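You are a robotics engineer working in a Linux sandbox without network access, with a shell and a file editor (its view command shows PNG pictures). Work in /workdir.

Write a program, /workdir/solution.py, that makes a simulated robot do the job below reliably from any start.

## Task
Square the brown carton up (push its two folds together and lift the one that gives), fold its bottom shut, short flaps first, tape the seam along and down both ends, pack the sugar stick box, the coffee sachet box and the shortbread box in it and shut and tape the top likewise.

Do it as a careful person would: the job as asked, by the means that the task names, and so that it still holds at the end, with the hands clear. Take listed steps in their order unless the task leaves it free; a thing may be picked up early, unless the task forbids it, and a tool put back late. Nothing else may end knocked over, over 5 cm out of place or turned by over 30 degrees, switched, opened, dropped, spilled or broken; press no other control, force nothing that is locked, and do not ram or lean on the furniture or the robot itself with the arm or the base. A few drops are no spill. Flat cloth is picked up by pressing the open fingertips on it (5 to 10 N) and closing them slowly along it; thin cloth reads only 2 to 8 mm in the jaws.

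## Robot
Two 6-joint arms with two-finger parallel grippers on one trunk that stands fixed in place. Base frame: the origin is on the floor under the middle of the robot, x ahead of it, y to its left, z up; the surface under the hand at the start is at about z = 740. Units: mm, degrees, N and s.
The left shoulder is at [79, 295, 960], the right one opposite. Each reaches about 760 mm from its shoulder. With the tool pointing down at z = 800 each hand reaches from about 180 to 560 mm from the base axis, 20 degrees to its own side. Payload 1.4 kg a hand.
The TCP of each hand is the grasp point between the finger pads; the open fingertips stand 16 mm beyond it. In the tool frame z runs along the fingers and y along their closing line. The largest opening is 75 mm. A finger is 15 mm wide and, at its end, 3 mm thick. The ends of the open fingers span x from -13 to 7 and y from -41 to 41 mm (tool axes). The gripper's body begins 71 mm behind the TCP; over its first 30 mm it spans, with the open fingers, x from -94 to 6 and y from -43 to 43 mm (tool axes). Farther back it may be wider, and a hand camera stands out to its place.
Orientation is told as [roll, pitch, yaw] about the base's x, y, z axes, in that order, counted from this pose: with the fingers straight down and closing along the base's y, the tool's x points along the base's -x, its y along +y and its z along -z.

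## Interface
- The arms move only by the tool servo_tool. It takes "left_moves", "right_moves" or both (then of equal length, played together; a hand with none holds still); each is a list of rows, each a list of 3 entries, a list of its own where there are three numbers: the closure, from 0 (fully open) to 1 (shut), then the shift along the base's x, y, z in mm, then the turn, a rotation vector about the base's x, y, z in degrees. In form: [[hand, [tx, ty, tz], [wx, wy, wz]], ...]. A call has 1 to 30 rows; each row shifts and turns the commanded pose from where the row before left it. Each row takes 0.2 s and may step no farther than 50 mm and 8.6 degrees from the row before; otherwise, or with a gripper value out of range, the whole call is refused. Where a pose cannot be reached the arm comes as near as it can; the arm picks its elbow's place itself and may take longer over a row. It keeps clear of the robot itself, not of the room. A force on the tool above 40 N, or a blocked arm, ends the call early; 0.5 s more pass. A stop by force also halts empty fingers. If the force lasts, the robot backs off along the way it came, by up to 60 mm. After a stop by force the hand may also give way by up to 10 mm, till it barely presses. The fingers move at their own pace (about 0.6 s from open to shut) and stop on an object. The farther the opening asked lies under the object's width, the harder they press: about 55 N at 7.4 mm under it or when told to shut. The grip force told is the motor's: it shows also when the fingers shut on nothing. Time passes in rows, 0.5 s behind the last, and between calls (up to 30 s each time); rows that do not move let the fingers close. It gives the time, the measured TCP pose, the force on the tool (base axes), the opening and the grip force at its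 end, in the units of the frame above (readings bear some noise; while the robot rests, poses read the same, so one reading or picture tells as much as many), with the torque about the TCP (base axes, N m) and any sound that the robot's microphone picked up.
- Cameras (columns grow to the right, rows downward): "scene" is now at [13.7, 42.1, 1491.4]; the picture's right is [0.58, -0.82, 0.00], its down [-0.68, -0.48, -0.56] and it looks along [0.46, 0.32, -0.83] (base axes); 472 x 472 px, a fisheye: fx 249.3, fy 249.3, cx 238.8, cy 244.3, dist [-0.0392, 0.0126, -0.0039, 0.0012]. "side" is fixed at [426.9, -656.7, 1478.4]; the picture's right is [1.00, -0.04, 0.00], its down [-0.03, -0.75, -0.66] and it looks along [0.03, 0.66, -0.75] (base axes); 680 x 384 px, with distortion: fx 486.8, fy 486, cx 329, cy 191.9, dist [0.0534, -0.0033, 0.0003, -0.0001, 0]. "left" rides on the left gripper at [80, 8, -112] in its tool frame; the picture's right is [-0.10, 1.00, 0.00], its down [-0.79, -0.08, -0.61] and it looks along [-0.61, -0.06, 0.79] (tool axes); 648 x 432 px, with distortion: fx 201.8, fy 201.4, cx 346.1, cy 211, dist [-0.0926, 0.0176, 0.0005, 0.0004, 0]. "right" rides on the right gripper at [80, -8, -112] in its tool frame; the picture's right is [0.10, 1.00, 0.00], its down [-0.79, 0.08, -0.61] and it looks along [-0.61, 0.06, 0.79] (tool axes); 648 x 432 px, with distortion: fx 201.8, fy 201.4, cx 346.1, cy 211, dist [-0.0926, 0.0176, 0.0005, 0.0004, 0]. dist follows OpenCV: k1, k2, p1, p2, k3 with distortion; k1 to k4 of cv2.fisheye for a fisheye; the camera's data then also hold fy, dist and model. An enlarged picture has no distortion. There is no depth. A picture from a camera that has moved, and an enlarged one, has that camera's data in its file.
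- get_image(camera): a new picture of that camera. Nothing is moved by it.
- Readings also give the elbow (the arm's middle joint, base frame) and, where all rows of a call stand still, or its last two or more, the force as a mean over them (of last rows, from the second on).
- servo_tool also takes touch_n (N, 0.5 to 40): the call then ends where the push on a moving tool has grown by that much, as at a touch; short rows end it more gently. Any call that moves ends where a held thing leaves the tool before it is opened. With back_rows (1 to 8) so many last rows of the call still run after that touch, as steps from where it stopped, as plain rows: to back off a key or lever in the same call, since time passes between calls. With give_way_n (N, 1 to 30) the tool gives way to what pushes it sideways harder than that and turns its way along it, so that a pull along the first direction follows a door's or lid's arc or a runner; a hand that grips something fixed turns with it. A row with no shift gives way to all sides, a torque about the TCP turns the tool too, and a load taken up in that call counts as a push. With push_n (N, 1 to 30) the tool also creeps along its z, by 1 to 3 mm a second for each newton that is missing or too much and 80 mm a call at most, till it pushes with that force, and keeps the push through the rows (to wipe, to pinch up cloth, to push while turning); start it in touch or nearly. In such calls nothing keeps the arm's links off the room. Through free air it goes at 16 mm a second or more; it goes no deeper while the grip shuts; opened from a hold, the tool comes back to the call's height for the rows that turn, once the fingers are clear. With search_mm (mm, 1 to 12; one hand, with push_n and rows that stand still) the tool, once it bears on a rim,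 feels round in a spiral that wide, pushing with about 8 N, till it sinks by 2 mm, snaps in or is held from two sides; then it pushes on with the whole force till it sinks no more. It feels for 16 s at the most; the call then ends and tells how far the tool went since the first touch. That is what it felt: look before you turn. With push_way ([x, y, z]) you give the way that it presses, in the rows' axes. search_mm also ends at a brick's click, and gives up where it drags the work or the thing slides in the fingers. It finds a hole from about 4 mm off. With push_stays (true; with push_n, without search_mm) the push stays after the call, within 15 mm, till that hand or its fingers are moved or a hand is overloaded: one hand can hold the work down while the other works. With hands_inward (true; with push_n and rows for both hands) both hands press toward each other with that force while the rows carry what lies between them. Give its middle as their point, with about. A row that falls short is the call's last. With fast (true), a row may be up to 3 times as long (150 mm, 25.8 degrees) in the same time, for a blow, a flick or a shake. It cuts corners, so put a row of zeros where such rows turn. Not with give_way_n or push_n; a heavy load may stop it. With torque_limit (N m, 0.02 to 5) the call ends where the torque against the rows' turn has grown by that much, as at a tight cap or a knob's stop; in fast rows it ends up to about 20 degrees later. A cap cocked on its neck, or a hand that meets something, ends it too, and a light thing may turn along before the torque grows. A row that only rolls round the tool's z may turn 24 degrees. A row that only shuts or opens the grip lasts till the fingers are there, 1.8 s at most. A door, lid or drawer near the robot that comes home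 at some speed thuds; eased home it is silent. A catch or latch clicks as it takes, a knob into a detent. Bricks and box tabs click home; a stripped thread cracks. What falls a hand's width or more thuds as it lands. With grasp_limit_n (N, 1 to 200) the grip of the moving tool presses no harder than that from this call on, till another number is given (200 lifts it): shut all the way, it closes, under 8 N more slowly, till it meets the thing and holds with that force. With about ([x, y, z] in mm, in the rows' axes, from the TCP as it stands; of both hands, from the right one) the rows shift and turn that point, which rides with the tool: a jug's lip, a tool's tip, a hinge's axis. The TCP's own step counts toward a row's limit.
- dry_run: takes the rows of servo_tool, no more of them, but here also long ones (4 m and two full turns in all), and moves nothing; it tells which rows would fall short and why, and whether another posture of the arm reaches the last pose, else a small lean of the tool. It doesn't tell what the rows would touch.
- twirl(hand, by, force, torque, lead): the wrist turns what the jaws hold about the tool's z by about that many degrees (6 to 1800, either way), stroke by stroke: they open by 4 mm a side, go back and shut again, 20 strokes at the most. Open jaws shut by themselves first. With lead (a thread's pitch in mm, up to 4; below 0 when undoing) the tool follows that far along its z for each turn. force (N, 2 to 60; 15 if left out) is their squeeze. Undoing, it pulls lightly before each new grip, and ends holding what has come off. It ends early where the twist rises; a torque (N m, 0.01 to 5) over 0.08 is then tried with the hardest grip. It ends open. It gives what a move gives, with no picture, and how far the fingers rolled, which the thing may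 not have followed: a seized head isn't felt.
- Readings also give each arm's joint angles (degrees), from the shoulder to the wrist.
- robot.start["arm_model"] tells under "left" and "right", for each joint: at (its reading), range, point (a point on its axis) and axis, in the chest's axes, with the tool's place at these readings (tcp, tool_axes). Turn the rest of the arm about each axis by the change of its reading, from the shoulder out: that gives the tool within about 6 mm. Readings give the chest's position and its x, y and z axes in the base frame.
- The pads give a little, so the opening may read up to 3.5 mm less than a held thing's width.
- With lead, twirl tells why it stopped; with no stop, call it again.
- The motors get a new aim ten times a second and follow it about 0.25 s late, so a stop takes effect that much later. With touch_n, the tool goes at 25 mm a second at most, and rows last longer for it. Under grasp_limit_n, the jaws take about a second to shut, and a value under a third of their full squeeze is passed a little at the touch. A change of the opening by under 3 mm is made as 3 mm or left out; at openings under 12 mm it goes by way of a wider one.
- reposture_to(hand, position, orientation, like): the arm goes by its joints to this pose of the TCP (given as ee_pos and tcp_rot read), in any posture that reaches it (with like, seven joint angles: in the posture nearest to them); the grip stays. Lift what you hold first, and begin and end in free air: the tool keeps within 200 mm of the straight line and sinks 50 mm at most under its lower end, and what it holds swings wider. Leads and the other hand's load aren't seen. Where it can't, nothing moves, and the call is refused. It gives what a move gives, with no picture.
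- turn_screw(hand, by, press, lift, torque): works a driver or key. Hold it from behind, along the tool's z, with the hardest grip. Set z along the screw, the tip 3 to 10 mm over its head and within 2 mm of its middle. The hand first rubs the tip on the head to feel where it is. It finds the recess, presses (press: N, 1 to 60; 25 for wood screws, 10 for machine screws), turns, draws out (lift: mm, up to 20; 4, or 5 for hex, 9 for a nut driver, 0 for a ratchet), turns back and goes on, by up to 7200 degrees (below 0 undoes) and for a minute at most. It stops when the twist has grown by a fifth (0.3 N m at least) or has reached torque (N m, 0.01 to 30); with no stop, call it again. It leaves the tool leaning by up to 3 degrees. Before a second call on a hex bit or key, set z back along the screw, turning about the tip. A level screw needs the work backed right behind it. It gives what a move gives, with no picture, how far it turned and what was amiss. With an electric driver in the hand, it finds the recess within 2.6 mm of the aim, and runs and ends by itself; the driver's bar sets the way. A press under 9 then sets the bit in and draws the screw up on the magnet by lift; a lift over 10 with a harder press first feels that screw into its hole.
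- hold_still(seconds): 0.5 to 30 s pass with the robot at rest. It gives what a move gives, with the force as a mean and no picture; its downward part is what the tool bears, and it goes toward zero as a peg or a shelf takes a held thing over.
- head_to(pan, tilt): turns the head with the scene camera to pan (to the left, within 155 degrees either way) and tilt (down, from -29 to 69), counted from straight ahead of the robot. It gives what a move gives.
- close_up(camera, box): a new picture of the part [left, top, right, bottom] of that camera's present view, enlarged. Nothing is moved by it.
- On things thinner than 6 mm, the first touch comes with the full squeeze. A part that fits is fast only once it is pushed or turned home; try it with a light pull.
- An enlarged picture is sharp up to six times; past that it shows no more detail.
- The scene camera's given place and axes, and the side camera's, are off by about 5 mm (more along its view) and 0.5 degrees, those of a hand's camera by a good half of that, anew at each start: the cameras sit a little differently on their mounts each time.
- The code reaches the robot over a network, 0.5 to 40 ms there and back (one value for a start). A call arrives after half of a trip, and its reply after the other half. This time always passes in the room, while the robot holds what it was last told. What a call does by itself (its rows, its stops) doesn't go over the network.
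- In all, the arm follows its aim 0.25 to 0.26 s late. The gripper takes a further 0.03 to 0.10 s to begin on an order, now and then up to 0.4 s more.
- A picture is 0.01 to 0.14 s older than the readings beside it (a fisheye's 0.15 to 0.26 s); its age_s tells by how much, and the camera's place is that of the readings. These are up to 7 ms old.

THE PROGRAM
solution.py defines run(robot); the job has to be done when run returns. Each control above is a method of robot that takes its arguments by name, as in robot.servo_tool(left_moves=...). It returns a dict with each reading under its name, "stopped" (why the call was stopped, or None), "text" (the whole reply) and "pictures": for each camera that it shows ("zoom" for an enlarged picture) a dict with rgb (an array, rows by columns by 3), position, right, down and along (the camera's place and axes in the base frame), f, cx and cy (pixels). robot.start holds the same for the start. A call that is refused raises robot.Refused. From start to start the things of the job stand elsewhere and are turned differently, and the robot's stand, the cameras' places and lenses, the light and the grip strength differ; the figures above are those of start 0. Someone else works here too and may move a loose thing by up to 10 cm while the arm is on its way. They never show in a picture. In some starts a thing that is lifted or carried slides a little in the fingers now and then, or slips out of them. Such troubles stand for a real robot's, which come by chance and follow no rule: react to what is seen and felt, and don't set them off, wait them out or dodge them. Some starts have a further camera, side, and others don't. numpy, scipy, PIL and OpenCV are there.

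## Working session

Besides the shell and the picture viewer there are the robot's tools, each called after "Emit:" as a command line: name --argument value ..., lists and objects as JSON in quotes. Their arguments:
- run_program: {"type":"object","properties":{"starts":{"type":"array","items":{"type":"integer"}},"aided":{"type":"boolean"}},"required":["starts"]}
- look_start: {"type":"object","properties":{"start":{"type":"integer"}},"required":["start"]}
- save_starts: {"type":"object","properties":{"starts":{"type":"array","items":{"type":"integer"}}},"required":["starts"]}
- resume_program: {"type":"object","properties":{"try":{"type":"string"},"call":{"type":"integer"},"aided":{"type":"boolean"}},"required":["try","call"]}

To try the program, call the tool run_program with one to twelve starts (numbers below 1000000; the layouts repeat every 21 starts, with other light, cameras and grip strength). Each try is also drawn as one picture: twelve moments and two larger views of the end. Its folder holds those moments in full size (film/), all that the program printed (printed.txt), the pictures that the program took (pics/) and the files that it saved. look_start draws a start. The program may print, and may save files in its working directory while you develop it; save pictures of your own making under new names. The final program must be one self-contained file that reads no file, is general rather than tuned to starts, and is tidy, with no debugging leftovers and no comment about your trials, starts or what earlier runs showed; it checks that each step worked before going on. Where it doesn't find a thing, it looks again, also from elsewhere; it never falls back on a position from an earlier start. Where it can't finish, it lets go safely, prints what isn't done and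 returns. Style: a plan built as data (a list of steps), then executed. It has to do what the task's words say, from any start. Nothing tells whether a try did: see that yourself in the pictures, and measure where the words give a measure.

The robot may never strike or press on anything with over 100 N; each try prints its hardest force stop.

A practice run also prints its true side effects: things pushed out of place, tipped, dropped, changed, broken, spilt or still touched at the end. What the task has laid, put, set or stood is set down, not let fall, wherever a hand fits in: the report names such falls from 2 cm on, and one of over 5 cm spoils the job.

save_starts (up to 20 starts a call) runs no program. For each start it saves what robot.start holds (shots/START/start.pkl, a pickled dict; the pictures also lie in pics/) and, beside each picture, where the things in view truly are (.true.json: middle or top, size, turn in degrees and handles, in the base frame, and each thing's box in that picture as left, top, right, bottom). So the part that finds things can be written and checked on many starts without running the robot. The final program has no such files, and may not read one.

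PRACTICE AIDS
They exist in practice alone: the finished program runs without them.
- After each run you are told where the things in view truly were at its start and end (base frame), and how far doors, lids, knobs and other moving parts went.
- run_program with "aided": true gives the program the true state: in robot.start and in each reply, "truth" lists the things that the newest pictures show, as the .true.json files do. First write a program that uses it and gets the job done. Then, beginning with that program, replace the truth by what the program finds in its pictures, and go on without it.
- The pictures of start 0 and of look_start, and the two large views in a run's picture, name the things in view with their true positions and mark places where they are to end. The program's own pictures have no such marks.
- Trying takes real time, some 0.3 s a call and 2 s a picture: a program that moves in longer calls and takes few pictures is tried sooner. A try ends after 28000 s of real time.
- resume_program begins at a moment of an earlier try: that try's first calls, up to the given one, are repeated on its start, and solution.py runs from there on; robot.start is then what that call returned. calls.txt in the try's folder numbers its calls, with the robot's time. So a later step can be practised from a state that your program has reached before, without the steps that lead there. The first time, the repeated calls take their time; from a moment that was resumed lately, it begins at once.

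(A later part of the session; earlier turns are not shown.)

```bash
cd /workdir; sed -n 330,640p src/e_job.py
```

```text
        return boxes + [on_table(stage.x, stage.y, stage.yaw, (LENGTH + 50, 280, 100)) for stage in stages]

    def well_placed(self, box, others):
        return (min(space.distance(box.points(4)).min() for space in self.work_space()) > 0
                and self.best_grasp(box, [PACKING_LEAN], others) is not None)

    def free_places(self, name):
        """Places for a box where it is out of the way and easy to take, the nearest first."""
        box, others, places = self.goods[name], self.others(name), []
        for x in np.arange(self.room.front + 50, 600, 25):
            for y in np.arange(100, self.room.left - 50, 25):
                for yaw in (0, -45, -90, 45):
                    place = on_table(x, y, yaw, box.size)
                    roomy = on_table(x, y, yaw, box.size + [30, 75, 0]).points(5)
                    corners = place.points()
                    if (corners[:, 0].min() > self.room.front + 20 and corners[:, 1].max() < self.room.left - 20
                            and all(other.distance(roomy).min() > 0 for other in others)):
                        places.append(place)
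        places.sort(key=lambda place: np.linalg.norm(place.centre - box.centre))
        return (place for place in places if self.well_placed(replace(place, size=place.size + [30, 30, 0]), others))

    def take_box(self, name, leans):
        """Lift a box with the left hand, aiming aside if a finger lands on it; gives the lean of the grasp."""
        left = self.left

        def grasp(goods):
            choice = self.best_grasp(goods[name], leans, self.others(name))
            if choice is None:
                raise Trouble(f'the {name} cannot be taken where it is')
            return choice

        goods = self.approach(self.see_goods, lambda goods: {left: box_grasp(goods[name], *grasp(goods)).shifted(70 * Z)})
        box, choice = goods[name], grasp(goods)
        for aside in (0, 10, -10):
            pose = box_grasp(box, *choice).shifted(aside * box.axes[:, 1])
            self.go(left, left.pose.shifted((pose.p - left.pose.p + 45 * Z) * Z), pose.shifted(45 * Z), pose, step=14)
            if self.body.measured(left).p[2] < pose.p[2] + 12:
                break
        self.go(left, pose.gripping(SHUT), grasp_limit_n=18)
        if abs(self.body.opening(left) + 2 - box.size[1:]).min() > 6:
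            self.go(left, pose, pose, pose.shifted(70 * Z))
            raise Trouble(f'the left hand has not got the {name}')
        balls = box.centre + np.outer((-40, 0, 40), box.axes[:, 0])
        left.load = np.c_[(balls - pose.p) @ pose.R, [28] * 3]
        left.weight, left.mass_centre = GOODS_WEIGHT, left.load[1, :3]
        self.box_in_hand = name, self.goods.pop(name), choice[1]
        self.go(left, left.bearing(pose.gripping(SHUT).shifted(70 * Z)), step=15)
        return choice[1]

    def set_box_down(self, pose, nudge=0 * Z):
        left = self.left
        pose = pose.gripping(SHUT)
        above = left.eased(pose.shifted(45 * Z), spare=16)
        shift = self.settle(left, left.bearing(above))
        self.go(left, *[left.bearing(left.eased(pose.shifted(shift + 10 * Z + way))) for way in (0, nudge)],
                left.eased(pose.shifted(shift * [1, 1, 0] + nudge - 3 * Z)), step=8)
        left.unload()
        pose = left.pose.gripping(1 - (self.body.opening(left) + 13) / JAWS)
        self.go(left, pose, pose, pose, above.gripping(pose.grip), step=12)

    def put_box(self, name, place, lean):
        """Set the box in the left hand down on the table."""
        left, poses = self.left, [box_grasp(place, way, lean) for way in (1, -1)]
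        pose = max(poses, key=lambda pose: min(left.margin(pose), left.margin(pose.shifted(70 * Z))))
        self.travel(left, pose.gripping(SHUT).shifted(70 * Z))
        self.set_box_down(pose)
        self.goods[name] = place

    def drag_nearer(self, name):
        """Tow a box that is out of reach toward the left arm by a fingertip on its top."""
        def plan(goods):
            box, others, rated = goods[name], self.others(name), []
            for arm, way, aside in product(self.body.arms, (1, -1), range(-75, 76, 15)):
                points = towing(box, way, heading(self.left.base - box.centre) + aside)
                for count, point in enumerate(points, 1):
                    if (min(arm.margin(dragging(arm, point + height * Z)) for height in (0, 50)) < 6
                            or min(other.distance(point - 20 * Z) for other in others) < 40):
                        break
                    if count > 3:
                        rated.append((max(np.linalg.norm((point - self.left.base)[:2]), 470) + 2 * count, arm, points[:count]))
            if not rated:
                raise Trouble(f'the {name} is out of reach')
            return min(rated, key=lambda option: option[0])[1:]

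        def waiting(goods):
            arm, points = plan(goods)
            return {arm: dragging(arm, points[0] + 50 * Z)}

        arm, points = plan(self.approach(self.see_goods, waiting))
        self.go(arm, dragging(arm, points[0] + 8 * Z), dragging(arm, points[0], -8 * Z), step=9)
        self.go(arm, *[dragging(arm, point, 3 * unit(point - last) - 8 * Z) for last, point in zip(points, points[1:])], step=12)
        self.go(arm, dragging(arm, points[-1]), dragging(arm, points[-1] + 50 * Z))

    def tidy_goods(self):
        """Move the goods that are in the carton's way or out of reach."""
        for _ in range(12):
            goods = self.see_goods()
            astray = [name for name, box in goods.items() if not self.well_placed(box, self.others(name))]
            if not astray:
                return
            astray.sort(key=lambda name: np.linalg.norm(goods[name].centre - self.left.base))
            handy = [name for name in astray if self.best_grasp(goods[name], LEANS, self.others(name))]
            name, place = next(((name, place) for name in handy for place in self.free_places(name)), (None, None))
            if name:
                self.put_box(name, place, self.take_box(name, LEANS))
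            elif handy == astray:
                raise Trouble(f'there is no room for the {astray[0]}')
            else:
                self.drag_nearer(next(name for name in astray if name not in handy))
            self.park()
        raise Trouble('the goods are not ready')

    def put_in(self, name):
        """Set a box down at the right end of the carton, clear of the left flap; gives the height at which its top then lies over the floor."""
        left, (across, roll, under) = self.left, PACKING[name]
        self.take_box(name, [PACKING_LEAN])
        carton, size, floor = self.see_carton(), GOODS[name], self.packed.get(under, 0)
        top = floor + size[1] + size[2] - self.body.opening(left) - 2

        def over(u, n, t, roll=0.0):
            return left.eased(Pose(carton.at(u, n, t), rot(carton.a, roll) @ wedge(carton, 0, PACKING_LEAN)), spare=12)

        depth = -SHORT_HINGE + BOARD / 2 + floor + size[2] - 8 + abs(roll) * .45
        entry = [over(5, 0, 195), over(15, 0, 140), over(30, 0, 100), over(36, across * .5, depth + 65, roll * .5)]
        self.travel(left, entry[0])
        self.go(left, *map(left.bearing, entry[1:]), step=14)
        self.set_box_down(over(38, across, depth, roll), 14 * carton.a)
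        self.go(left, *[pose.gripping(left.pose.grip) for pose in entry[:0:-1]], over(5, 0, 175).gripping(left.pose.grip), step=16)
        self.park()
        return top

    def pack(self, name):
        top = GOODS[name][2]
        for _ in range(3):
            if self.eyes.shows_inside(self.see_carton(), name):
                self.packed[name] = top
                self.goods.pop(name, None)
                return
            self.tidy_goods()
            top = self.put_in(name)
        raise Trouble(f'the {name} is not in the carton')

    def slide_carton(self):
        """Slide the flat carton to its place under a fingertip of each hand."""
        def fingers(carton, height=0.0, press=0.0, goal=None):
            poses = {}
            for arm in self.body.arms:
                point = carton.at(120 * arm.sign) * [1, 1, 0]
                pull = 0 * Z if goal is None else goal.at(120 * arm.sign) * [1, 1, 0] - point
                poses[arm] = dragging(arm, point + (TABLE + 11 + height) * Z, 4.5 * pull / max(np.linalg.norm(pull), 10) - press * Z)
            return poses

        for _ in range(4):
            if self.see_carton().near(self.squaring_place(), 16, 4):
                return
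            carton = self.approach(self.see_carton, lambda carton: fingers(carton, 40))
            place = self.squaring_place()
            beyond = carton.between(place, 2)
            self.together([fingers(carton, 8), fingers(carton, 0, 8)], step=9)
            self.together([fingers(carton.between(place, k), 0, 8, beyond) for k in np.linspace(0, 1, 6)], step=10)
            self.together([fingers(place, 0, 8), fingers(place), fingers(place, 40)], step=12)
            self.carton = place
        raise Trouble('the carton does not come to its place')

    def square_up(self):
        """Push the two folds together, lift the one that gives, and crease the tube well past square."""
        left, right = self.left, self.right

        def hands(carton):
            """Where the left fold is to be pushed to, the finger that stops it there, and the one by the right fold."""
            a, away = carton.a, np.cross(Z, carton.a)
            reach = LENGTH / 2 + WIDTH / 2 * cos_sin(carton.corner)[0]
            stop = carton.at(-reach - 14) * [1, 1, 0] + TABLE * Z
            upright = pointing(-Z, -away)
            leaning = left.eased(touching(stop - 3 * a, -Z, rot(away, -32) @ upright), TIP, 14).R
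            return stop, touching(stop - 3 * a, -Z, leaning), touching(stop + (2 * reach + 36) * a, -Z, rot(away, -4) @ upright)

        def waiting(carton):
            _, backing, lifter = hands(carton)
            return {left: backing.shifted(35 * Z), right: lifter.shifted(35 * Z)}

        carton = self.approach(self.see_carton, waiting)
        a, away = carton.a, np.cross(Z, carton.a)
        stop, backing, lifter = hands(carton)
        R = lifter.R
        self.move({left: [backing.shifted(8 * Z), backing.pushing(-4 * Z), backing.pushing(-14 * Z)],
                   right: [lifter.shifted(8 * Z), lifter.pushing(-3 * Z)]}, step=8)
        backing = replace(backing, p=self.body.measured(left).p)
        lifter = lifter.shifted((self.body.measured(right).p - lifter.p) * Z)
        self.go(right, lifter.shifted(1.5 * Z), lifter.shifted(1.5 * Z - 31 * a).pushing(-4 * a), step=7)
        lifter = replace(lifter, p=self.body.measured(right).p * [1, 1, 0] + lifter.p * Z)
        spot = np.array([0, 5, 4.0])
        hinge = lifter.p + R @ spot - (WIDTH + 7) * a - 8.5 * Z
        for force, lift in ((12, 10), (18, 15), (23, 19), (26, 23), (26, 33)):
            self.move({left: [backing.pushing(0.7 * force * a - 14 * Z)] * 3,
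                       right: [lifter.shifted(lift * Z).pushing(-force * a, spot)] * 3}, step=10)

        def fold(angle):
            c, s = cos_sin(angle)
            return hinge + WIDTH * (a * c + Z * s)

        def squeeze(angle):
            return np.interp(angle, (15, 30, 45, 60, 90), (21, 14, 9, 5.5, 2.5))

        def raising(angle):
            axes = rot(a, np.interp(angle, (30, 90), (0, 26))) @ R
            return placed(fold(angle) + 2 * Z, axes, spot).pushing(unit(stop - fold(angle)) * squeeze(angle), spot)

        def raise_fold(angles):
            self.move({left: [backing.pushing(0.7 * squeeze(angle) * a - min(14, 4 + squeeze(angle)) * Z) for angle in angles],
                       right: [raising(angle) for angle in angles]}, step=12)

        def creasing(angle, share, down, side):
            axes = rot(a, 26 + 6 * share) @ rot(away, -41 * share + max(0, angle - 90) / 4) @ R
            contact = spot + share * np.array([0, 1, -6])
            place = fold(angle) + BOARD * cos_sin(angle)[1] * a + 2 * Z
            return placed(place, axes, contact).pushing(-side * cos_sin(angle)[1] * a - down * Z, contact)

        raise_fold(range(15, 46, 3))
        if (self.body.measured(right).p - right.pose.p) @ a > 16:
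            self.go(right, *[placed(fold(angle) + 25 * a, R, spot) for angle in (45, 30, 15, 5)], step=12)
            raise Trouble('the fold did not give')
        raise_fold(range(50, 91, 5))
        self.go(right, *[creasing(90, k, 2 + 6 * k * k, 2.5) for k in np.linspace(.1, 1, 10)], step=10)
        self.go(left, backing.shifted(10 * Z - 12 * a), backing.shifted(100 * Z - 60 * a), step=15)
        self.carton = replace(carton, corner=135.0).standing_at(stop + (LENGTH / 2 - 60) * a)
        self.park(left)
        self.go(right, *[creasing(angle, 1, 8, 2.5) for angle in np.linspace(90, 140, 10)], step=10)
        self.body.wait(20)
        self.go(right, *[creasing(angle, 1, 3.5, 1) for angle in np.linspace(140, 95, 8)], step=10)
        self.go(right, right.pose.relaxed().shifted(40 * a + 50 * Z), step=12)
        self.carton = replace(carton, corner=92.0).standing_at(stop + LENGTH / 2 * a)
        self.park(right)
        if not 72 < self.see_carton().corner < 112:
            raise Trouble('the carton does not stay square')

    def lay_down(self):
        """Carry the taped carton between two fingertips and lay it with its open end toward the robot.

        Squeezed off its middle, a carton that stands with its shut end up swings over as it is lifted."""
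        def squeezing(point, yaw, force=0.0, gap=0.0):
            poses = {}
            for arm, R in ((self.left, tilted(-70, 50, 30)), (self.right, tilted(*lookup(yaw, [(-80, 60, 45), (-47, 64, 57), (-33, 74, 57)]), 72))):
                inward = -arm.sign * toward(yaw)
                wall = point - (LENGTH / 2 + BOARD + gap) * inward
                poses[arm] = touching(wall, inward, arm.eased(placed(wall, R), TIP).R).pushing(force * (inward + Z / 15))
            return poses

        def spot(carton):
            return carton.at(0, 50, 15) if carton.tip else carton.at(0, -50, -15)

        for _ in range(3):
            carton = self.see_carton()
            if carton.near(LYING_PLACE, 40, 12) if carton.tip else not carton.flaps['back']:
                return
            carton = self.approach(self.see_carton, lambda carton: squeezing(spot(carton), carton.yaw, 0, 40))
            goal = carton.tumbled()[0] if carton.flaps['back'] else carton
            goal = goal.between(LYING_PLACE, 1)
            start, end, away = spot(carton), spot(goal), np.cross(Z, goal.a)
            # share of the way, and how far above and short of the straight line
            stages = [(0, 20, 0), (1, 20, 0)] if carton.tip else [(0, 53, -5), (.3, 73, 3), (1, 62, 35), (1, 47, 25)]
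            self.together([squeezing(start, carton.yaw, 0, 4), squeezing(start, carton.yaw, 10)], step=8)
            self.together([squeezing(start + (end - start) * share + above * Z - short * away, carton.between(goal, share).yaw, 10)
                           for share, above, short in stages + [(1, -3, 0)]], step=6)
            self.together([squeezing(end, goal.yaw), squeezing(end + 10 * Z, goal.yaw, 0, 40)], step=8)
            self.carton = goal
            self.park()
        raise Trouble('the carton does not come to lie in its place')

    def hook_flap(self):
        """Raise the lying carton's upper flap on one finger until the jaws can shut on it; gives the carton then."""
        left, hooked = self.left, 20.0 if self.carton.floored else 35.0

        def tipped(carton, by):
            """The carton tipped about its far edge, and drawn a little nearer."""
            c, s = cos_sin(by)
            shift = np.cross(Z, carton.a) * (carton.foot * (1 - c) + (WIDTH / 2 + BOARD) * s - by / 2)
            return replace(carton, tip=90 - by).standing_at(carton.centre + shift)

        def under(carton, by):
            R = by_handle(tipped(carton, hooked)).R
            return Pose(by_handle(tipped(carton, by)).p + np.interp(by, (0, hooked), (-12, JAWS / 2 - 4)) * R[:, 1], R, OPEN)

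        carton = self.approach(self.see_carton, lambda carton: {left: under(carton, 0).backed(75)})
        self.go(left, under(carton, 0).backed(70), *[under(carton, by) for by in np.linspace(0, hooked, 5)], step=14)
        pose = by_handle(tipped(carton, hooked))
        self.shut_on_flap(left, *[pose.shifted((1 - k) * (JAWS / 2 - 4) * pose.R[:, 1]).gripping(k) for k in np.linspace(.15, 1, 7)])
        return tipped(carton, hooked)

    def take_handle(self):
        carton = self.approach(self.see_carton, lambda carton: {self.left: by_handle(carton).backed(75).gripping(OPEN)})
        self.take_flap(self.left, by_handle(carton))
        return carton

    def stand_up(self):
        """Take the lying carton by its upper flap and stand it with that end up."""
        left, pose = self.left, by_handle(self.see_carton())
        start = self.take_handle() if min(left.margin(pose), left.margin(pose.backed(75))) > 4 else self.hook_flap()
        end = start.between(FOLDING_PLACE, 1)
        path = [by_handle(start.between(end, k)).shifted(22 * min(1, 4 * k) * Z).pushing(1.2 * Z) for k in np.linspace(0, 1, 9)[1:]]
        self.go(left, *path, step=20, turn=4)
        self.go(left, by_handle(end), step=8)
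        self.leave_flap(left)
        self.carton = end
        self.park()
        if self.see_carton().tip:
            raise Trouble('the carton does not stand')

    def move_gun(self, goal):
        """Carry the gun low over the table to another place, unless it is there."""
        right, end = self.right, gun_grasp(goal, FROM_BEHIND)
```

```bash
cd /workdir; sed -n 640,910p src/e_job.py; cat src/f_run.py; cat dry2.py
```

```text
        right, end = self.right, gun_grasp(goal, FROM_BEHIND)
        for _ in range(3):
            if close_to(gun_grasp(self.see_gun(), FROM_BEHIND), end, 22, 12):
                return
            gun = self.approach(self.see_gun, lambda gun: {right: gun_grasp(gun, FROM_BEHIND).backed(80).gripping(OPEN)})
            self.gun_home = self.gun_home or gun
            self.take_gun(gun, FROM_BEHIND)
            self.go(right, right.bearing(right.pose.shifted(15 * Z)), right.bearing(end.shifted(15 * Z)), end, turn=5)
            self.leave_gun(goal)
            self.park()
        raise Trouble('the tape gun does not come to its place')

    def take_gun(self, gun, hold):
        right, pose = self.right, gun_grasp(gun, hold)
        self.go(right, pose.backed(70).gripping(OPEN), pose.gripping(OPEN))
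        self.go(right, pose.gripping(HALF), pose, grasp_limit_n=200)
        if not 17 < self.body.opening(right) < 28:
            raise Trouble('the right hand has not got the gun')
        right.load = np.c_[in_hand(GUN_BALLS[:, :3], hold), GUN_BALLS[:, 3]]
        right.weight, right.mass_centre, self.gun = GUN_WEIGHT, in_hand(GUN_MASS, hold), None
        self.gun_hold = hold

    def leave_gun(self, place):
        right, pose = self.right, self.right.pose.relaxed().gripping(0.2)
        self.go(right, pose, pose, right.eased(pose.shifted(80 * Z)))
        right.unload()
        self.gun = place

    def gun_stand(self):
        return on_table(max(455, self.room.front + 145), -422, 55, GUN_SIZE)

    def lay_gun_ready(self):
        self.move_gun(self.gun_stand())
        self.gun_home = self.gun_home or self.gun

    def put_gun_back(self):
        self.move_gun(self.gun_home)

    def fold_left_flap(self):
        """Bring the carton to its place, and bend the left flap in so far that it stays shut."""
        left, right = self.left, self.right
        carton = self.carton = replace(self.take_handle().between(FOLDING_PLACE, 1), corner=90.0)
        self.go(left, by_handle(carton, -4), step=10, turn=3)
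        self.travel(right, by_right_flap(carton).backed(75).gripping(OPEN))
        self.take_flap(right, by_right_flap(carton))
        self.bend(right, lambda angle: by_right_flap(carton, angle), 0, 22)
        carton.flaps = dict(carton.flaps, right=22.0)
        self.leave_flap(left)
        self.travel(left, on_left_flap(carton, 0, 0, 35))
        carton.flaps['left'] = 146.0
        self.push_flap(left, partial(on_left_flap, carton), 0, 146)
        self.body.wait(15)
        self.go(left, *[on_left_flap(carton, angle, 0, 4) for angle in np.linspace(146, 80, 5)],
                on_left_flap(carton, 60, 0, 30), on_left_flap(carton, 30, 0, 50), step=12)
        carton.flaps['left'] = 86.0

    def fold_right_flap(self):
        """Hold the right flap down until the front flap has come over it."""
        left, right = self.left, self.right
        carton = self.see_carton() if self.idle(right) else self.carton
        if carton.flaps['front']:
            return
        self.travel(left, by_long_flap(carton, 'front').backed(75).gripping(OPEN))
        self.take_flap(left, by_long_flap(carton, 'front'))
        if not self.idle(right):
            self.bend(right, lambda angle: by_right_flap(carton, angle), 22, 10)
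            self.leave_flap(right, 60)
        carton.flaps['right'] = 10.0
        self.travel(right, on_right_flap(carton, 10, 0, 28))
        carton.flaps['right'] = 98.0
        self.push_flap(right, partial(on_right_flap, carton), 10, 98)
        self.body.wait(8)
        self.bend(left, lambda angle: by_long_flap(carton, 'front', angle), 0, 32)
        self.go(right, on_right_flap(carton, 90, 0, 4), right.eased(on_right_flap(carton, 90).shifted(85 * Z), TIP), step=15)
        carton.flaps['right'] = 86.0
        self.crease('front', 32)

    def press_front_flap(self, brace):
        right, carton = self.right, self.carton
        carton.flaps['front'] = 37.0
        self.travel(right, on_front_flap(carton, 36, 0, 30))
        carton.flaps['front'] = 90.0
        self.push_flap(right, partial(on_front_flap, carton), 36, 90, brace)
        self.go(right, on_front_flap(carton, 90, 12), step=8)

    def fold_long_flaps(self):
        """Turn the carton for taping, press the front flap down with the right hand, and crease the back one."""
        left = self.left
        if self.carton.flaps['back']:
            return
        carton = self.approach(self.see_carton, lambda carton: {left: by_long_flap(carton, 'back').backed(75).gripping(OPEN)})
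        self.take_flap(left, by_long_flap(carton, 'back'))
        self.carton = carton.between(TAPING_PLACE, 1)
        self.go(left, by_long_flap(self.carton, 'back'), step=10, turn=2)
        self.press_front_flap(BRACE)
        self.crease('back', 0)

    def hold_flaps_shut(self):
        """Press the back flap down beside the front one, and level the left hand on both by feeling each."""
        left, right, carton = self.left, self.right, self.see_carton()
        carton.flaps['back'] = 37.0
        if self.idle(right):
            self.press_front_flap(0)
        self.travel(left, on_back_flap(carton, 36, 0, 22))
        carton.flaps['back'] = 90.0
        shift = self.push_flap(left, partial(on_back_flap, carton), 36, 90, 0) * [1, 1, 0]

        def fingertips(pitch):
            self.go(left, left.firmly(over_both_flaps(carton, pitch).shifted(shift), -Z), turn=4)
            hand = self.body.measured(left)
            return [(hand.p + hand.R @ (TIP + side * 26 * Y) - carton.on_top())[2] for side in (1, -1)]

        far, near = fingertips(-9)[0], fingertips(7)[1]
        print('   tips', round(far, 1), round(near, 1))
        if max(far, near) > 25 or abs(far - near) > 12:
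            raise Trouble('the long flaps do not shut')
        fingertips(far - near - 1.3)
        self.go(right, on_front_flap(carton, 80, 0, 20), on_front_flap(carton, 60, 0, 40), step=25)

    def roller(self, u, above, lean, force=0 * Z, across=0.0):
        """The right hand's pose that has the gun's roller at a place by the carton's top."""
        across = across - lookup(lean, WRIST_GIVE)[0] + (0, 6, -6)[self.strokes % 3]
        (spot, hold), point = self.gun_in_hand, self.carton.on_top(u, across, above) + self.offset + self.trim
        poses = [placed(point, hanging(-self.carton.a, lean + more) @ hold, spot) for more in range(0, 14, 2)]
        pose = next((pose for pose in poses if self.right.margin(pose) > 8), poses[-1])
        return self.right.bearing(pose).pushing(force, spot)

    def draw(self, *stages, step=8):
        """Lead the roller through stages. Where it strays, trim the aim; where it bears on the carton, note the surface."""
        self.go(self.right, *[self.roller(*stage) for stage in stages], step=step)
        hand, pose = self.body.measured(self.right), self.right.pose
        error = pose.p - self.trim - hand.p + (pose.R - hand.R) @ self.gun_in_hand[0]
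        if np.linalg.norm(error) > 35:
            raise Trouble('the tape gun is held back')
        push = unit(stages[-1][3]) if np.any(stages[-1][3:4]) else 0 * Z
        self.offset = self.offset - push * (error @ push)
        self.trim = self.trim + 0.8 * (error - push * (error @ push))
        return np.linalg.norm(error)

    def bring_roller(self, *stages):
        """Draw through the air, until the roller is really at the last stage."""
        for _ in range(4):
            if self.draw(*stages) < 3.5:
                return
            stages = stages[-1:]

    def lift_gun(self):
        """Take the gun, and find how it sits in the fingers by setting its roller on the top, off the seam."""
        right = self.right
        gun = self.approach(self.see_gun, lambda gun: {right: gun_grasp(gun, FROM_AHEAD).backed(80).gripping(OPEN)})
        self.take_gun(gun, FROM_AHEAD)
        self.go(right, *[right.bearing(right.pose.shifted(height * Z)) for height in (40, 90)])
        self.gun_in_hand = in_hand(GUN_ROLLER, FROM_AHEAD), FROM_AHEAD
        self.offset = self.trim = 0 * Z
        self.travel(right, self.roller(85, 50, 12, across=-48))
        self.go(right, self.roller(85, 25, 12, across=-48), self.roller(85, 2, 12, -2 * Z, -48), step=7)
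        self.body.wait(1)
        hand, (spot, hold) = self.body.measured(right), self.gun_in_hand
        seen = self.eyes.roller(hand, hand.p + hand.R @ spot, hand.R @ hold.T, self.see_carton().on_top(above=ROLLER_RADIUS)[2])
        if seen is None:
            raise Trouble('the roller is not to be seen on the carton')
        point, axes = seen
        if np.linalg.norm(point - hand.p - hand.R @ spot) > 42:
            raise Trouble('the gun has slid in the fingers')
        self.gun_in_hand = hand.R.T @ (point - hand.p), axes.T @ hand.R
        self.go(right, self.roller(90, 35, 12, across=-40), self.roller(175, 35, 0), self.roller(170, -50, -22))

    def tape_seam(self):
        """Draw tape up the right end, along the seam and down the left end."""
        left, carton, draw = self.left, self.carton, self.draw
        a, n, end = carton.a, carton.n, LENGTH / 2 + BOARD + ROLLER_RADIUS
        for side in (0, 7, -7, 14, -14):
            self.bring_roller((end + 14, -50, -22, 0 * Z, side))
            self.bring_roller((end + 10, -45, -22, 0 * Z, side))
            self.body.sounds = ''
            draw((end, -44, -22, 0 * Z, side), (end, -43, -22, -5 * a, side), step=5)
            draw((end, -30, -22, -6 * a, side), step=4)
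            if 'rip' in self.body.sounds:
                break
            draw((end + 14, -34, -22, 0 * Z, side))
        else:
            raise Trouble('the tape does not take')
        for height in (-56, -30, -10):
            draw((end, height, -22, -5.5 * a, side), step=4)
        self.go(self.right, self.roller(end, 8, -22, -5 * a, side), self.roller(end, 22, -22, -4 * a, side), step=5)
        self.bring_roller((100, 30, -10), (104, 24, 18))
        draw((104, 8, 18), (104, 8, 18), (104, 12, 18, -2 * Z), (104, 12, 18, -6 * Z), step=5)
        draw((114, 12, 18, -6 * Z), step=4)
        draw((82, 12, 18, -6 * Z), step=4)
        draw((52, 12, 20, -6 * Z), step=4)
        lifted = left.pose.relaxed().shifted(8 * Z)
        hold = placed(carton.on_top(-30, 68, 3), tilted(carton.yaw - 45, 52, -45))
        self.go(left, lifted, lifted, lifted.shifted(-35 * a), lifted.shifted(40 * n - 70 * a + 20 * Z).gripping(HALF),
                hold.shifted(70 * n - 60 * a + 35 * Z), hold.shifted(20 * n + 35 * Z), hold.shifted(15 * Z),
                left.firmly(hold, -Z), step=25)
        self.see_carton()
        draw((-36, 12, 35, -6 * Z), step=4)
        draw((-100, 12, 46, -6 * Z), step=4)
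        draw((-117, 12, 48, -6 * Z), step=4)
        self.bring_roller((-118, 18, 50), (-end - 14, 20, 52))
        self.bring_roller((-end - 12, -12, 54))
        draw((-end, -12, 54), (-end, -12, 54, 5.2 * a))
        draw((-end, -32, 54, 5.2 * a), step=4)
        draw((-end, -52, 54, 5.2 * a), step=4)
        self.go(self.right, self.roller(-end, -50, 35, 3 * a), turn=3)
        draw((-end - 30, -50, 35))
        self.go(left, hold.shifted(15 * Z), hold.shifted(70 * n - 60 * a + 35 * Z))
        self.park(left)

    def rest_gun(self):
        right, stand = self.right, self.gun_stand()
        if len(right.load):
            pose = gun_grasp(stand, self.gun_hold)
            self.travel(right, pose.shifted(90 * Z))
            self.go(right, right.bearing(pose.shifted(25 * Z)), pose.shifted(2 * Z), step=15)
            self.leave_gun(stand)
        self.park(right)

    def check_tape(self):
        bare = self.eyes.bare_seam(self.see_carton())
        self.strokes = self.strokes + 1 if bare else 0
        if bare:
            raise Trouble(f'{bare} mm of the seam are bare')


# ---------------------------------------------------------------- the plan

@dataclass(eq=False)
class Step:
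    """Something to do, and the steps that lead up to it again after trouble."""
    name: str
    action: Callable
    lead_up: list = field(default_factory=list)


def shutting(end):
    """The steps that fold and tape one end of the carton."""
    ready = Step('lay the tape gun ready', Job.lay_gun_ready)
    hold = Step(f'hold the {end} shut', Job.hold_flaps_shut)
    lift = Step(f'take the tape gun to the {end}', Job.lift_gun, [ready, hold])
    tape = Step(f'tape the {end}', Job.tape_seam, [ready, hold, lift])
    rest = Step(f'lay the tape gun beside the {end}', Job.rest_gun)
    return [ready,
            Step(f'fold the left {end} flap', Job.fold_left_flap),
            Step(f'fold the right {end} flap', Job.fold_right_flap),
            Step(f'fold the long {end} flaps', Job.fold_long_flaps),
            hold, lift, tape, rest,
            Step(f'see that the {end} is taped', Job.check_tape, [ready, hold, lift, tape, rest])]


CLEARING = [Step('set the goods ready', Job.tidy_goods), Step('slide the carton into place', Job.slide_carton)]
TIPPING = Step('tip the carton over', Job.lay_down)
PLAN = [
    Step('look round', Job.survey),
    *[Step(f'calibrate the {side} hand', partial(Job.calibrate_hand, side=side)) for side in POSTURES],
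    *CLEARING,
    Step('square the carton up', Job.square_up, CLEARING),
    Step('stand the carton bottom up', Job.stand_up),
    *shutting('bottom'),
    TIPPING,
    Step('stand the carton top up', Job.stand_up, [TIPPING]),
    *[Step(f'pack the {name}', partial(Job.pack, name=name)) for name in GOODS],
    *shutting('top'),
    Step('put the tape gun back', Job.put_gun_back),
]
TRIES = 5


def run(robot):
    job, steps, troubles = Job(robot), list(PLAN), Counter()
    while steps:
        step = steps[0]
        try:
            step.action(job)
            del steps[0]
        except Trouble as trouble:
            print(f'Could not {step.name}: {trouble}.')
            job.let_go()
            troubles[step] += 1
            if troubles[step] == TRIES:
                print('Not done:', ', '.join(step.name for step in dict.fromkeys(steps)) + '.')
                return
            steps[:0] = step.lead_up
    print('The carton is packed and taped.')
"""offline run of the plan with a fake robot and perfect eyes"""
import sys,json,glob,types,warnings; sys.path.insert(0,'/workdir'); warnings.simplefilter('ignore')
import build,numpy as np
from scipy.spatial import cKDTree
import geo
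M=types.ModuleType('sol'); sys.modules['sol']=M; exec(compile(build.source(),'sol','exec'),M.__dict__); globals().update({k:v for k,v in M.__dict__.items() if not k.startswith('__')})
np.set_printoptions(precision=1,suppress=True,linewidth=200)
EDGE=dict(enumerate([(250,735),(260,520),(200,600),(245,530),(295,440),(330,530),(240,600),(210,620),(340,470),(205,500),(265,550),(225,520),(300,520),(205,600),(340,540),(270,500),(270,500),(200,520),(230,600),(215,600),(270,460)]))
def truth(s):
    T={}
    for f in glob.glob(f'/workdir/shots/{s}/pics/*.true.json'):
        for t in json.load(open(f))['things']: T[t['name']]=t
    return T
def flat_truth(T):
    if 'brown carton left wall' in T and 'brown carton right wall' in T:
        l,r=[np.array(T['brown carton '+k+' wall']['centre']) for k in ('left','right')]; c=(l+r)/2
        return Carton(c[0],c[1],heading(r-l),90.,2.)
    for side,u in (('front',-85),('left',-120),('right',120),('back',85)):
        for end,t in (('bottom',-92),('top',92)):
            k=f'brown carton {side} {end} flap'
            if k in T:
                yaw=wrapped(heading(T[k]['axis'])+90,180)-90; c=np.array(T[k]['centre'])-u*toward(yaw)-t*toward(yaw+90); return Carton(c[0],c[1],yaw,90.,2.)
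class FakeEyes:
    S=1
    def __init__(s,body): s.T=truth(s.S)
    def room(s): return types.SimpleNamespace(front=EDGE[s.S][0],left=EDGE[s.S][1],fixtures=[])
    def carton(s,g,any):
        if g: return g
        return flat_truth(s.T)
    def goods(s,g,c,any): return {k:g[k] or on_table(*s.T[k]['centre'][:2],s.T[k]['yaw'],GOODS[k]) for k in g}
    def gun(s,g,any): return g or on_table(602,-500,18,GUN_SIZE)
    def bare_seam(s,c): return 0
    def shows_inside(s,c,n): return n not in JOB[0].goods
    def roller(s,h,p,a,c): return p,a
    def __getattr__(s,n): return lambda *a,**k: True
RealEyes=M.Eyes; M.Eyes=FakeEyes
def gap(L,R):
    A=geo.hand('left',L.p,L.R,75*(1-L.grip)); B=geo.hand('right',R.p,R.R,75*(1-R.grip)); fat=lambda k:16 if k in('wrist','fore') else 0
    if np.linalg.norm(L.p-R.p)>520: return (99,)
    return min((round(cKDTree(P).query(Q)[0].min()-fat(k)-fat(m)),k,m) for k,P in A.items() for m,Q in B.items())
class Fake:
    class Refused(Exception): pass
    def __init__(s):
        s.t=0; s.start={'text':'','stopped':None,'pictures':{}}
        for h,p in (('left',[330,220,1000]),('right',[270,-60,960])): s.start.update({h+'_ee_pos':p,h+'_tcp_rot':[0,0,0],h+'_grip_width':75})
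    def servo_tool(s,**k):
        s.t+=.5+.2*max(len(k.get(h+'_moves',[])) for h in ('left','right')); return dict(s.start,text='heard: rip, snap')
    def hold_still(s,seconds): s.t+=seconds; return s.start
import os
LOG=[]; CHECK=True; FING='FING' in os.environ
_move=Body.move
def line():
    f=sys._getframe(2); out=[]
    while f:
        if f.f_code.co_filename=='sol' and f.f_code.co_name not in('go','move','travel'): out.append(f'{f.f_code.co_name}:{f.f_lineno}')
        f=f.f_back
    return '<'.join(out[:2])
def move(s,paths,**k):
    job=JOB[0]; where=line(); cur={a:a.pose for a in s.arms}; aim={a:a.aim for a in s.arms}; worst={'m':(99,),'gap':(99,),'body':(99,),'err':(0,),'gun':(99,),'handle':(99,)}; hit={}
    for i in range(max(map(len,paths.values()))):
        for a,p in paths.items():
            q=p[min(i,len(p)-1)]; m=a.margin(q); worst['m']=min(worst['m'],(round(m),a.side,i,'q%d'%np.argmin(np.minimum(a.joints(q)-JOINT_LOW,JOINT_HIGH-a.joints(q)))))
            if m<0: LOG.append((where,worst,hit)); raise Trouble(f'reach {where} {worst["m"]}')
            prev=aim[a]; cur[a]=q; aim[a]=a.command(q); worst['err']=max(worst['err'],(round(np.linalg.norm(aim[a].p-q.p)),a.side))
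            mid=Pose((prev.p+aim[a].p)/2,turned(turn_between(prev.R,aim[a].R)/2)@prev.R)
            worst['m']=min(worst['m'],(round(a.margin(aim[a])),a.side,i,'cmd'),(round(a.margin(mid)),a.side,i,'mid'))
            worst['body']=min(worst['body'],(round(min(geo.body(a.side,x.p,x.R) for x in (q,aim[a]))),a.side))
            if CHECK and job.carton and not (s.opening(a)<6 and q.grip==1 and s.holding.get(a)):
                Hn=geo.hand(a.side,q.p,q.R,75*(1-q.grip))
                for j,b in enumerate(job.carton.panels()):
                    for nm,P in Hn.items():
                        d=b.distance(P).min()
                        if nm[0]=='f' and nm!='fore':
                            if FING and d<2: key=f'{a.side[0]}F/{SIDES[j//3][0]}{"Wud"[j%3]}'; hit[key]=min(hit.get(key,99),round(d))
                        elif d<5: key=f'{a.side[0]}{nm}/{SIDES[j//3][0]}{"Wud"[j%3]}'; hit[key]=min(hit.get(key,99),round(d))
        if CHECK:
            worst['gap']=min(worst['gap'],gap(aim[s.left],aim[s.right]))
            if len(s.right.load):
                G=s.right.load; P=cur[s.right].p+G[:,:3]@cur[s.right].R.T; L=cur[s.left]
                worst['gun']=min(worst['gun'],(round((cKDTree(np.concatenate(list(geo.hand('left',L.p,L.R,75*(1-L.grip)).values()))).query(P)[0]-G[:,3]).min()),))
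                pl=s.left.chain(s.left.joints(L))[2]; Q=np.r_[np.linspace(pl[1],pl[2],15),np.linspace(pl[2],pl[3],15)]
                worst['handle']=min(worst['handle'],(round((cKDTree(Q).query(P)[0]-G[:,3]).min()-36),))
    LOG.append((where,worst,hit)); _move(s,paths,**k)
REAL=(Body.measured,Body.opening); Body.move=move; Body.holding={}
Body.measured=lambda s,a:a.pose.relaxed() if a.pose else Pose(np.array(s.reading[a.side+'_ee_pos'],float),DOWN,0)
def opening(s,a):
    f=sys._getframe(1).f_code.co_name
    return {'shut_on_flap':2.8,'take_gun':21.8,'take_box':50,'idle':2.8 if a.aim and a.aim.grip==1 else 75}.get(f,75)
Body.opening=opening
JOB=[None]
_drag=Job.drag_nearer
def drag(job,name):
    P=[]; go=job.go
    def spy(arm,*p,**k): P.append(p[0].p+p[0].R@TIP); go(arm,*p,**k)
    job.go=spy; _drag(job,name); job.go=go; b=job.goods[name]; d=(P[-1]-P[0])*[1,1,0]; e=(P[0]-b.centre)*[1,1,0]; r=np.linalg.norm(e)
    w=np.exp(-np.linalg.norm(d)/60); e2=unit(unit(e)*w+unit(d)*(1-w)); c=P[-1]-e2*r
    job.goods[name]=on_table(c[0],c[1],heading(e2),b.size); print('    drag',name,b.centre[:2],'->',c[:2])
Job.drag_nearer=drag
_put=Job.put_box
def put(job,name,place,lean): print('    carry',name,job.box_in_hand[1].centre[:2],'->',place.centre[:2],round(heading(place.axes[:,0]))); _put(job,name,place,lean)
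Job.put_box=put
def show():
    for w,x,hit in LOG:
        out=[f'{k}{v}' for k,v in x.items() if (v[0]>95 if k=='err' else v[0]<{'m':4,'gap':35,'body':5,'gun':20,'handle':25}[k])]
        if out or hit: print('   ',w,*out,hit or '')
    LOG.clear()
def newjob(S):
    FakeEyes.S=S; r=Fake(); job=Job(r); JOB[0]=job; return job,r
def run(S,upto=99,quiet=False):
    job,r=newjob(S)
    for st in M.PLAN[:upto]:
        name=st.name
        try: st.action(job)
        except Trouble as e: show(); print(S,name,'TROUBLE',e); return
        show()
        if not quiet: print(S,name,'t=%.0f'%r.t)
if __name__=='__main__':
    for S in sys.argv[2:]: run(int(S),int(sys.argv[1]),len(sys.argv)>3)
```

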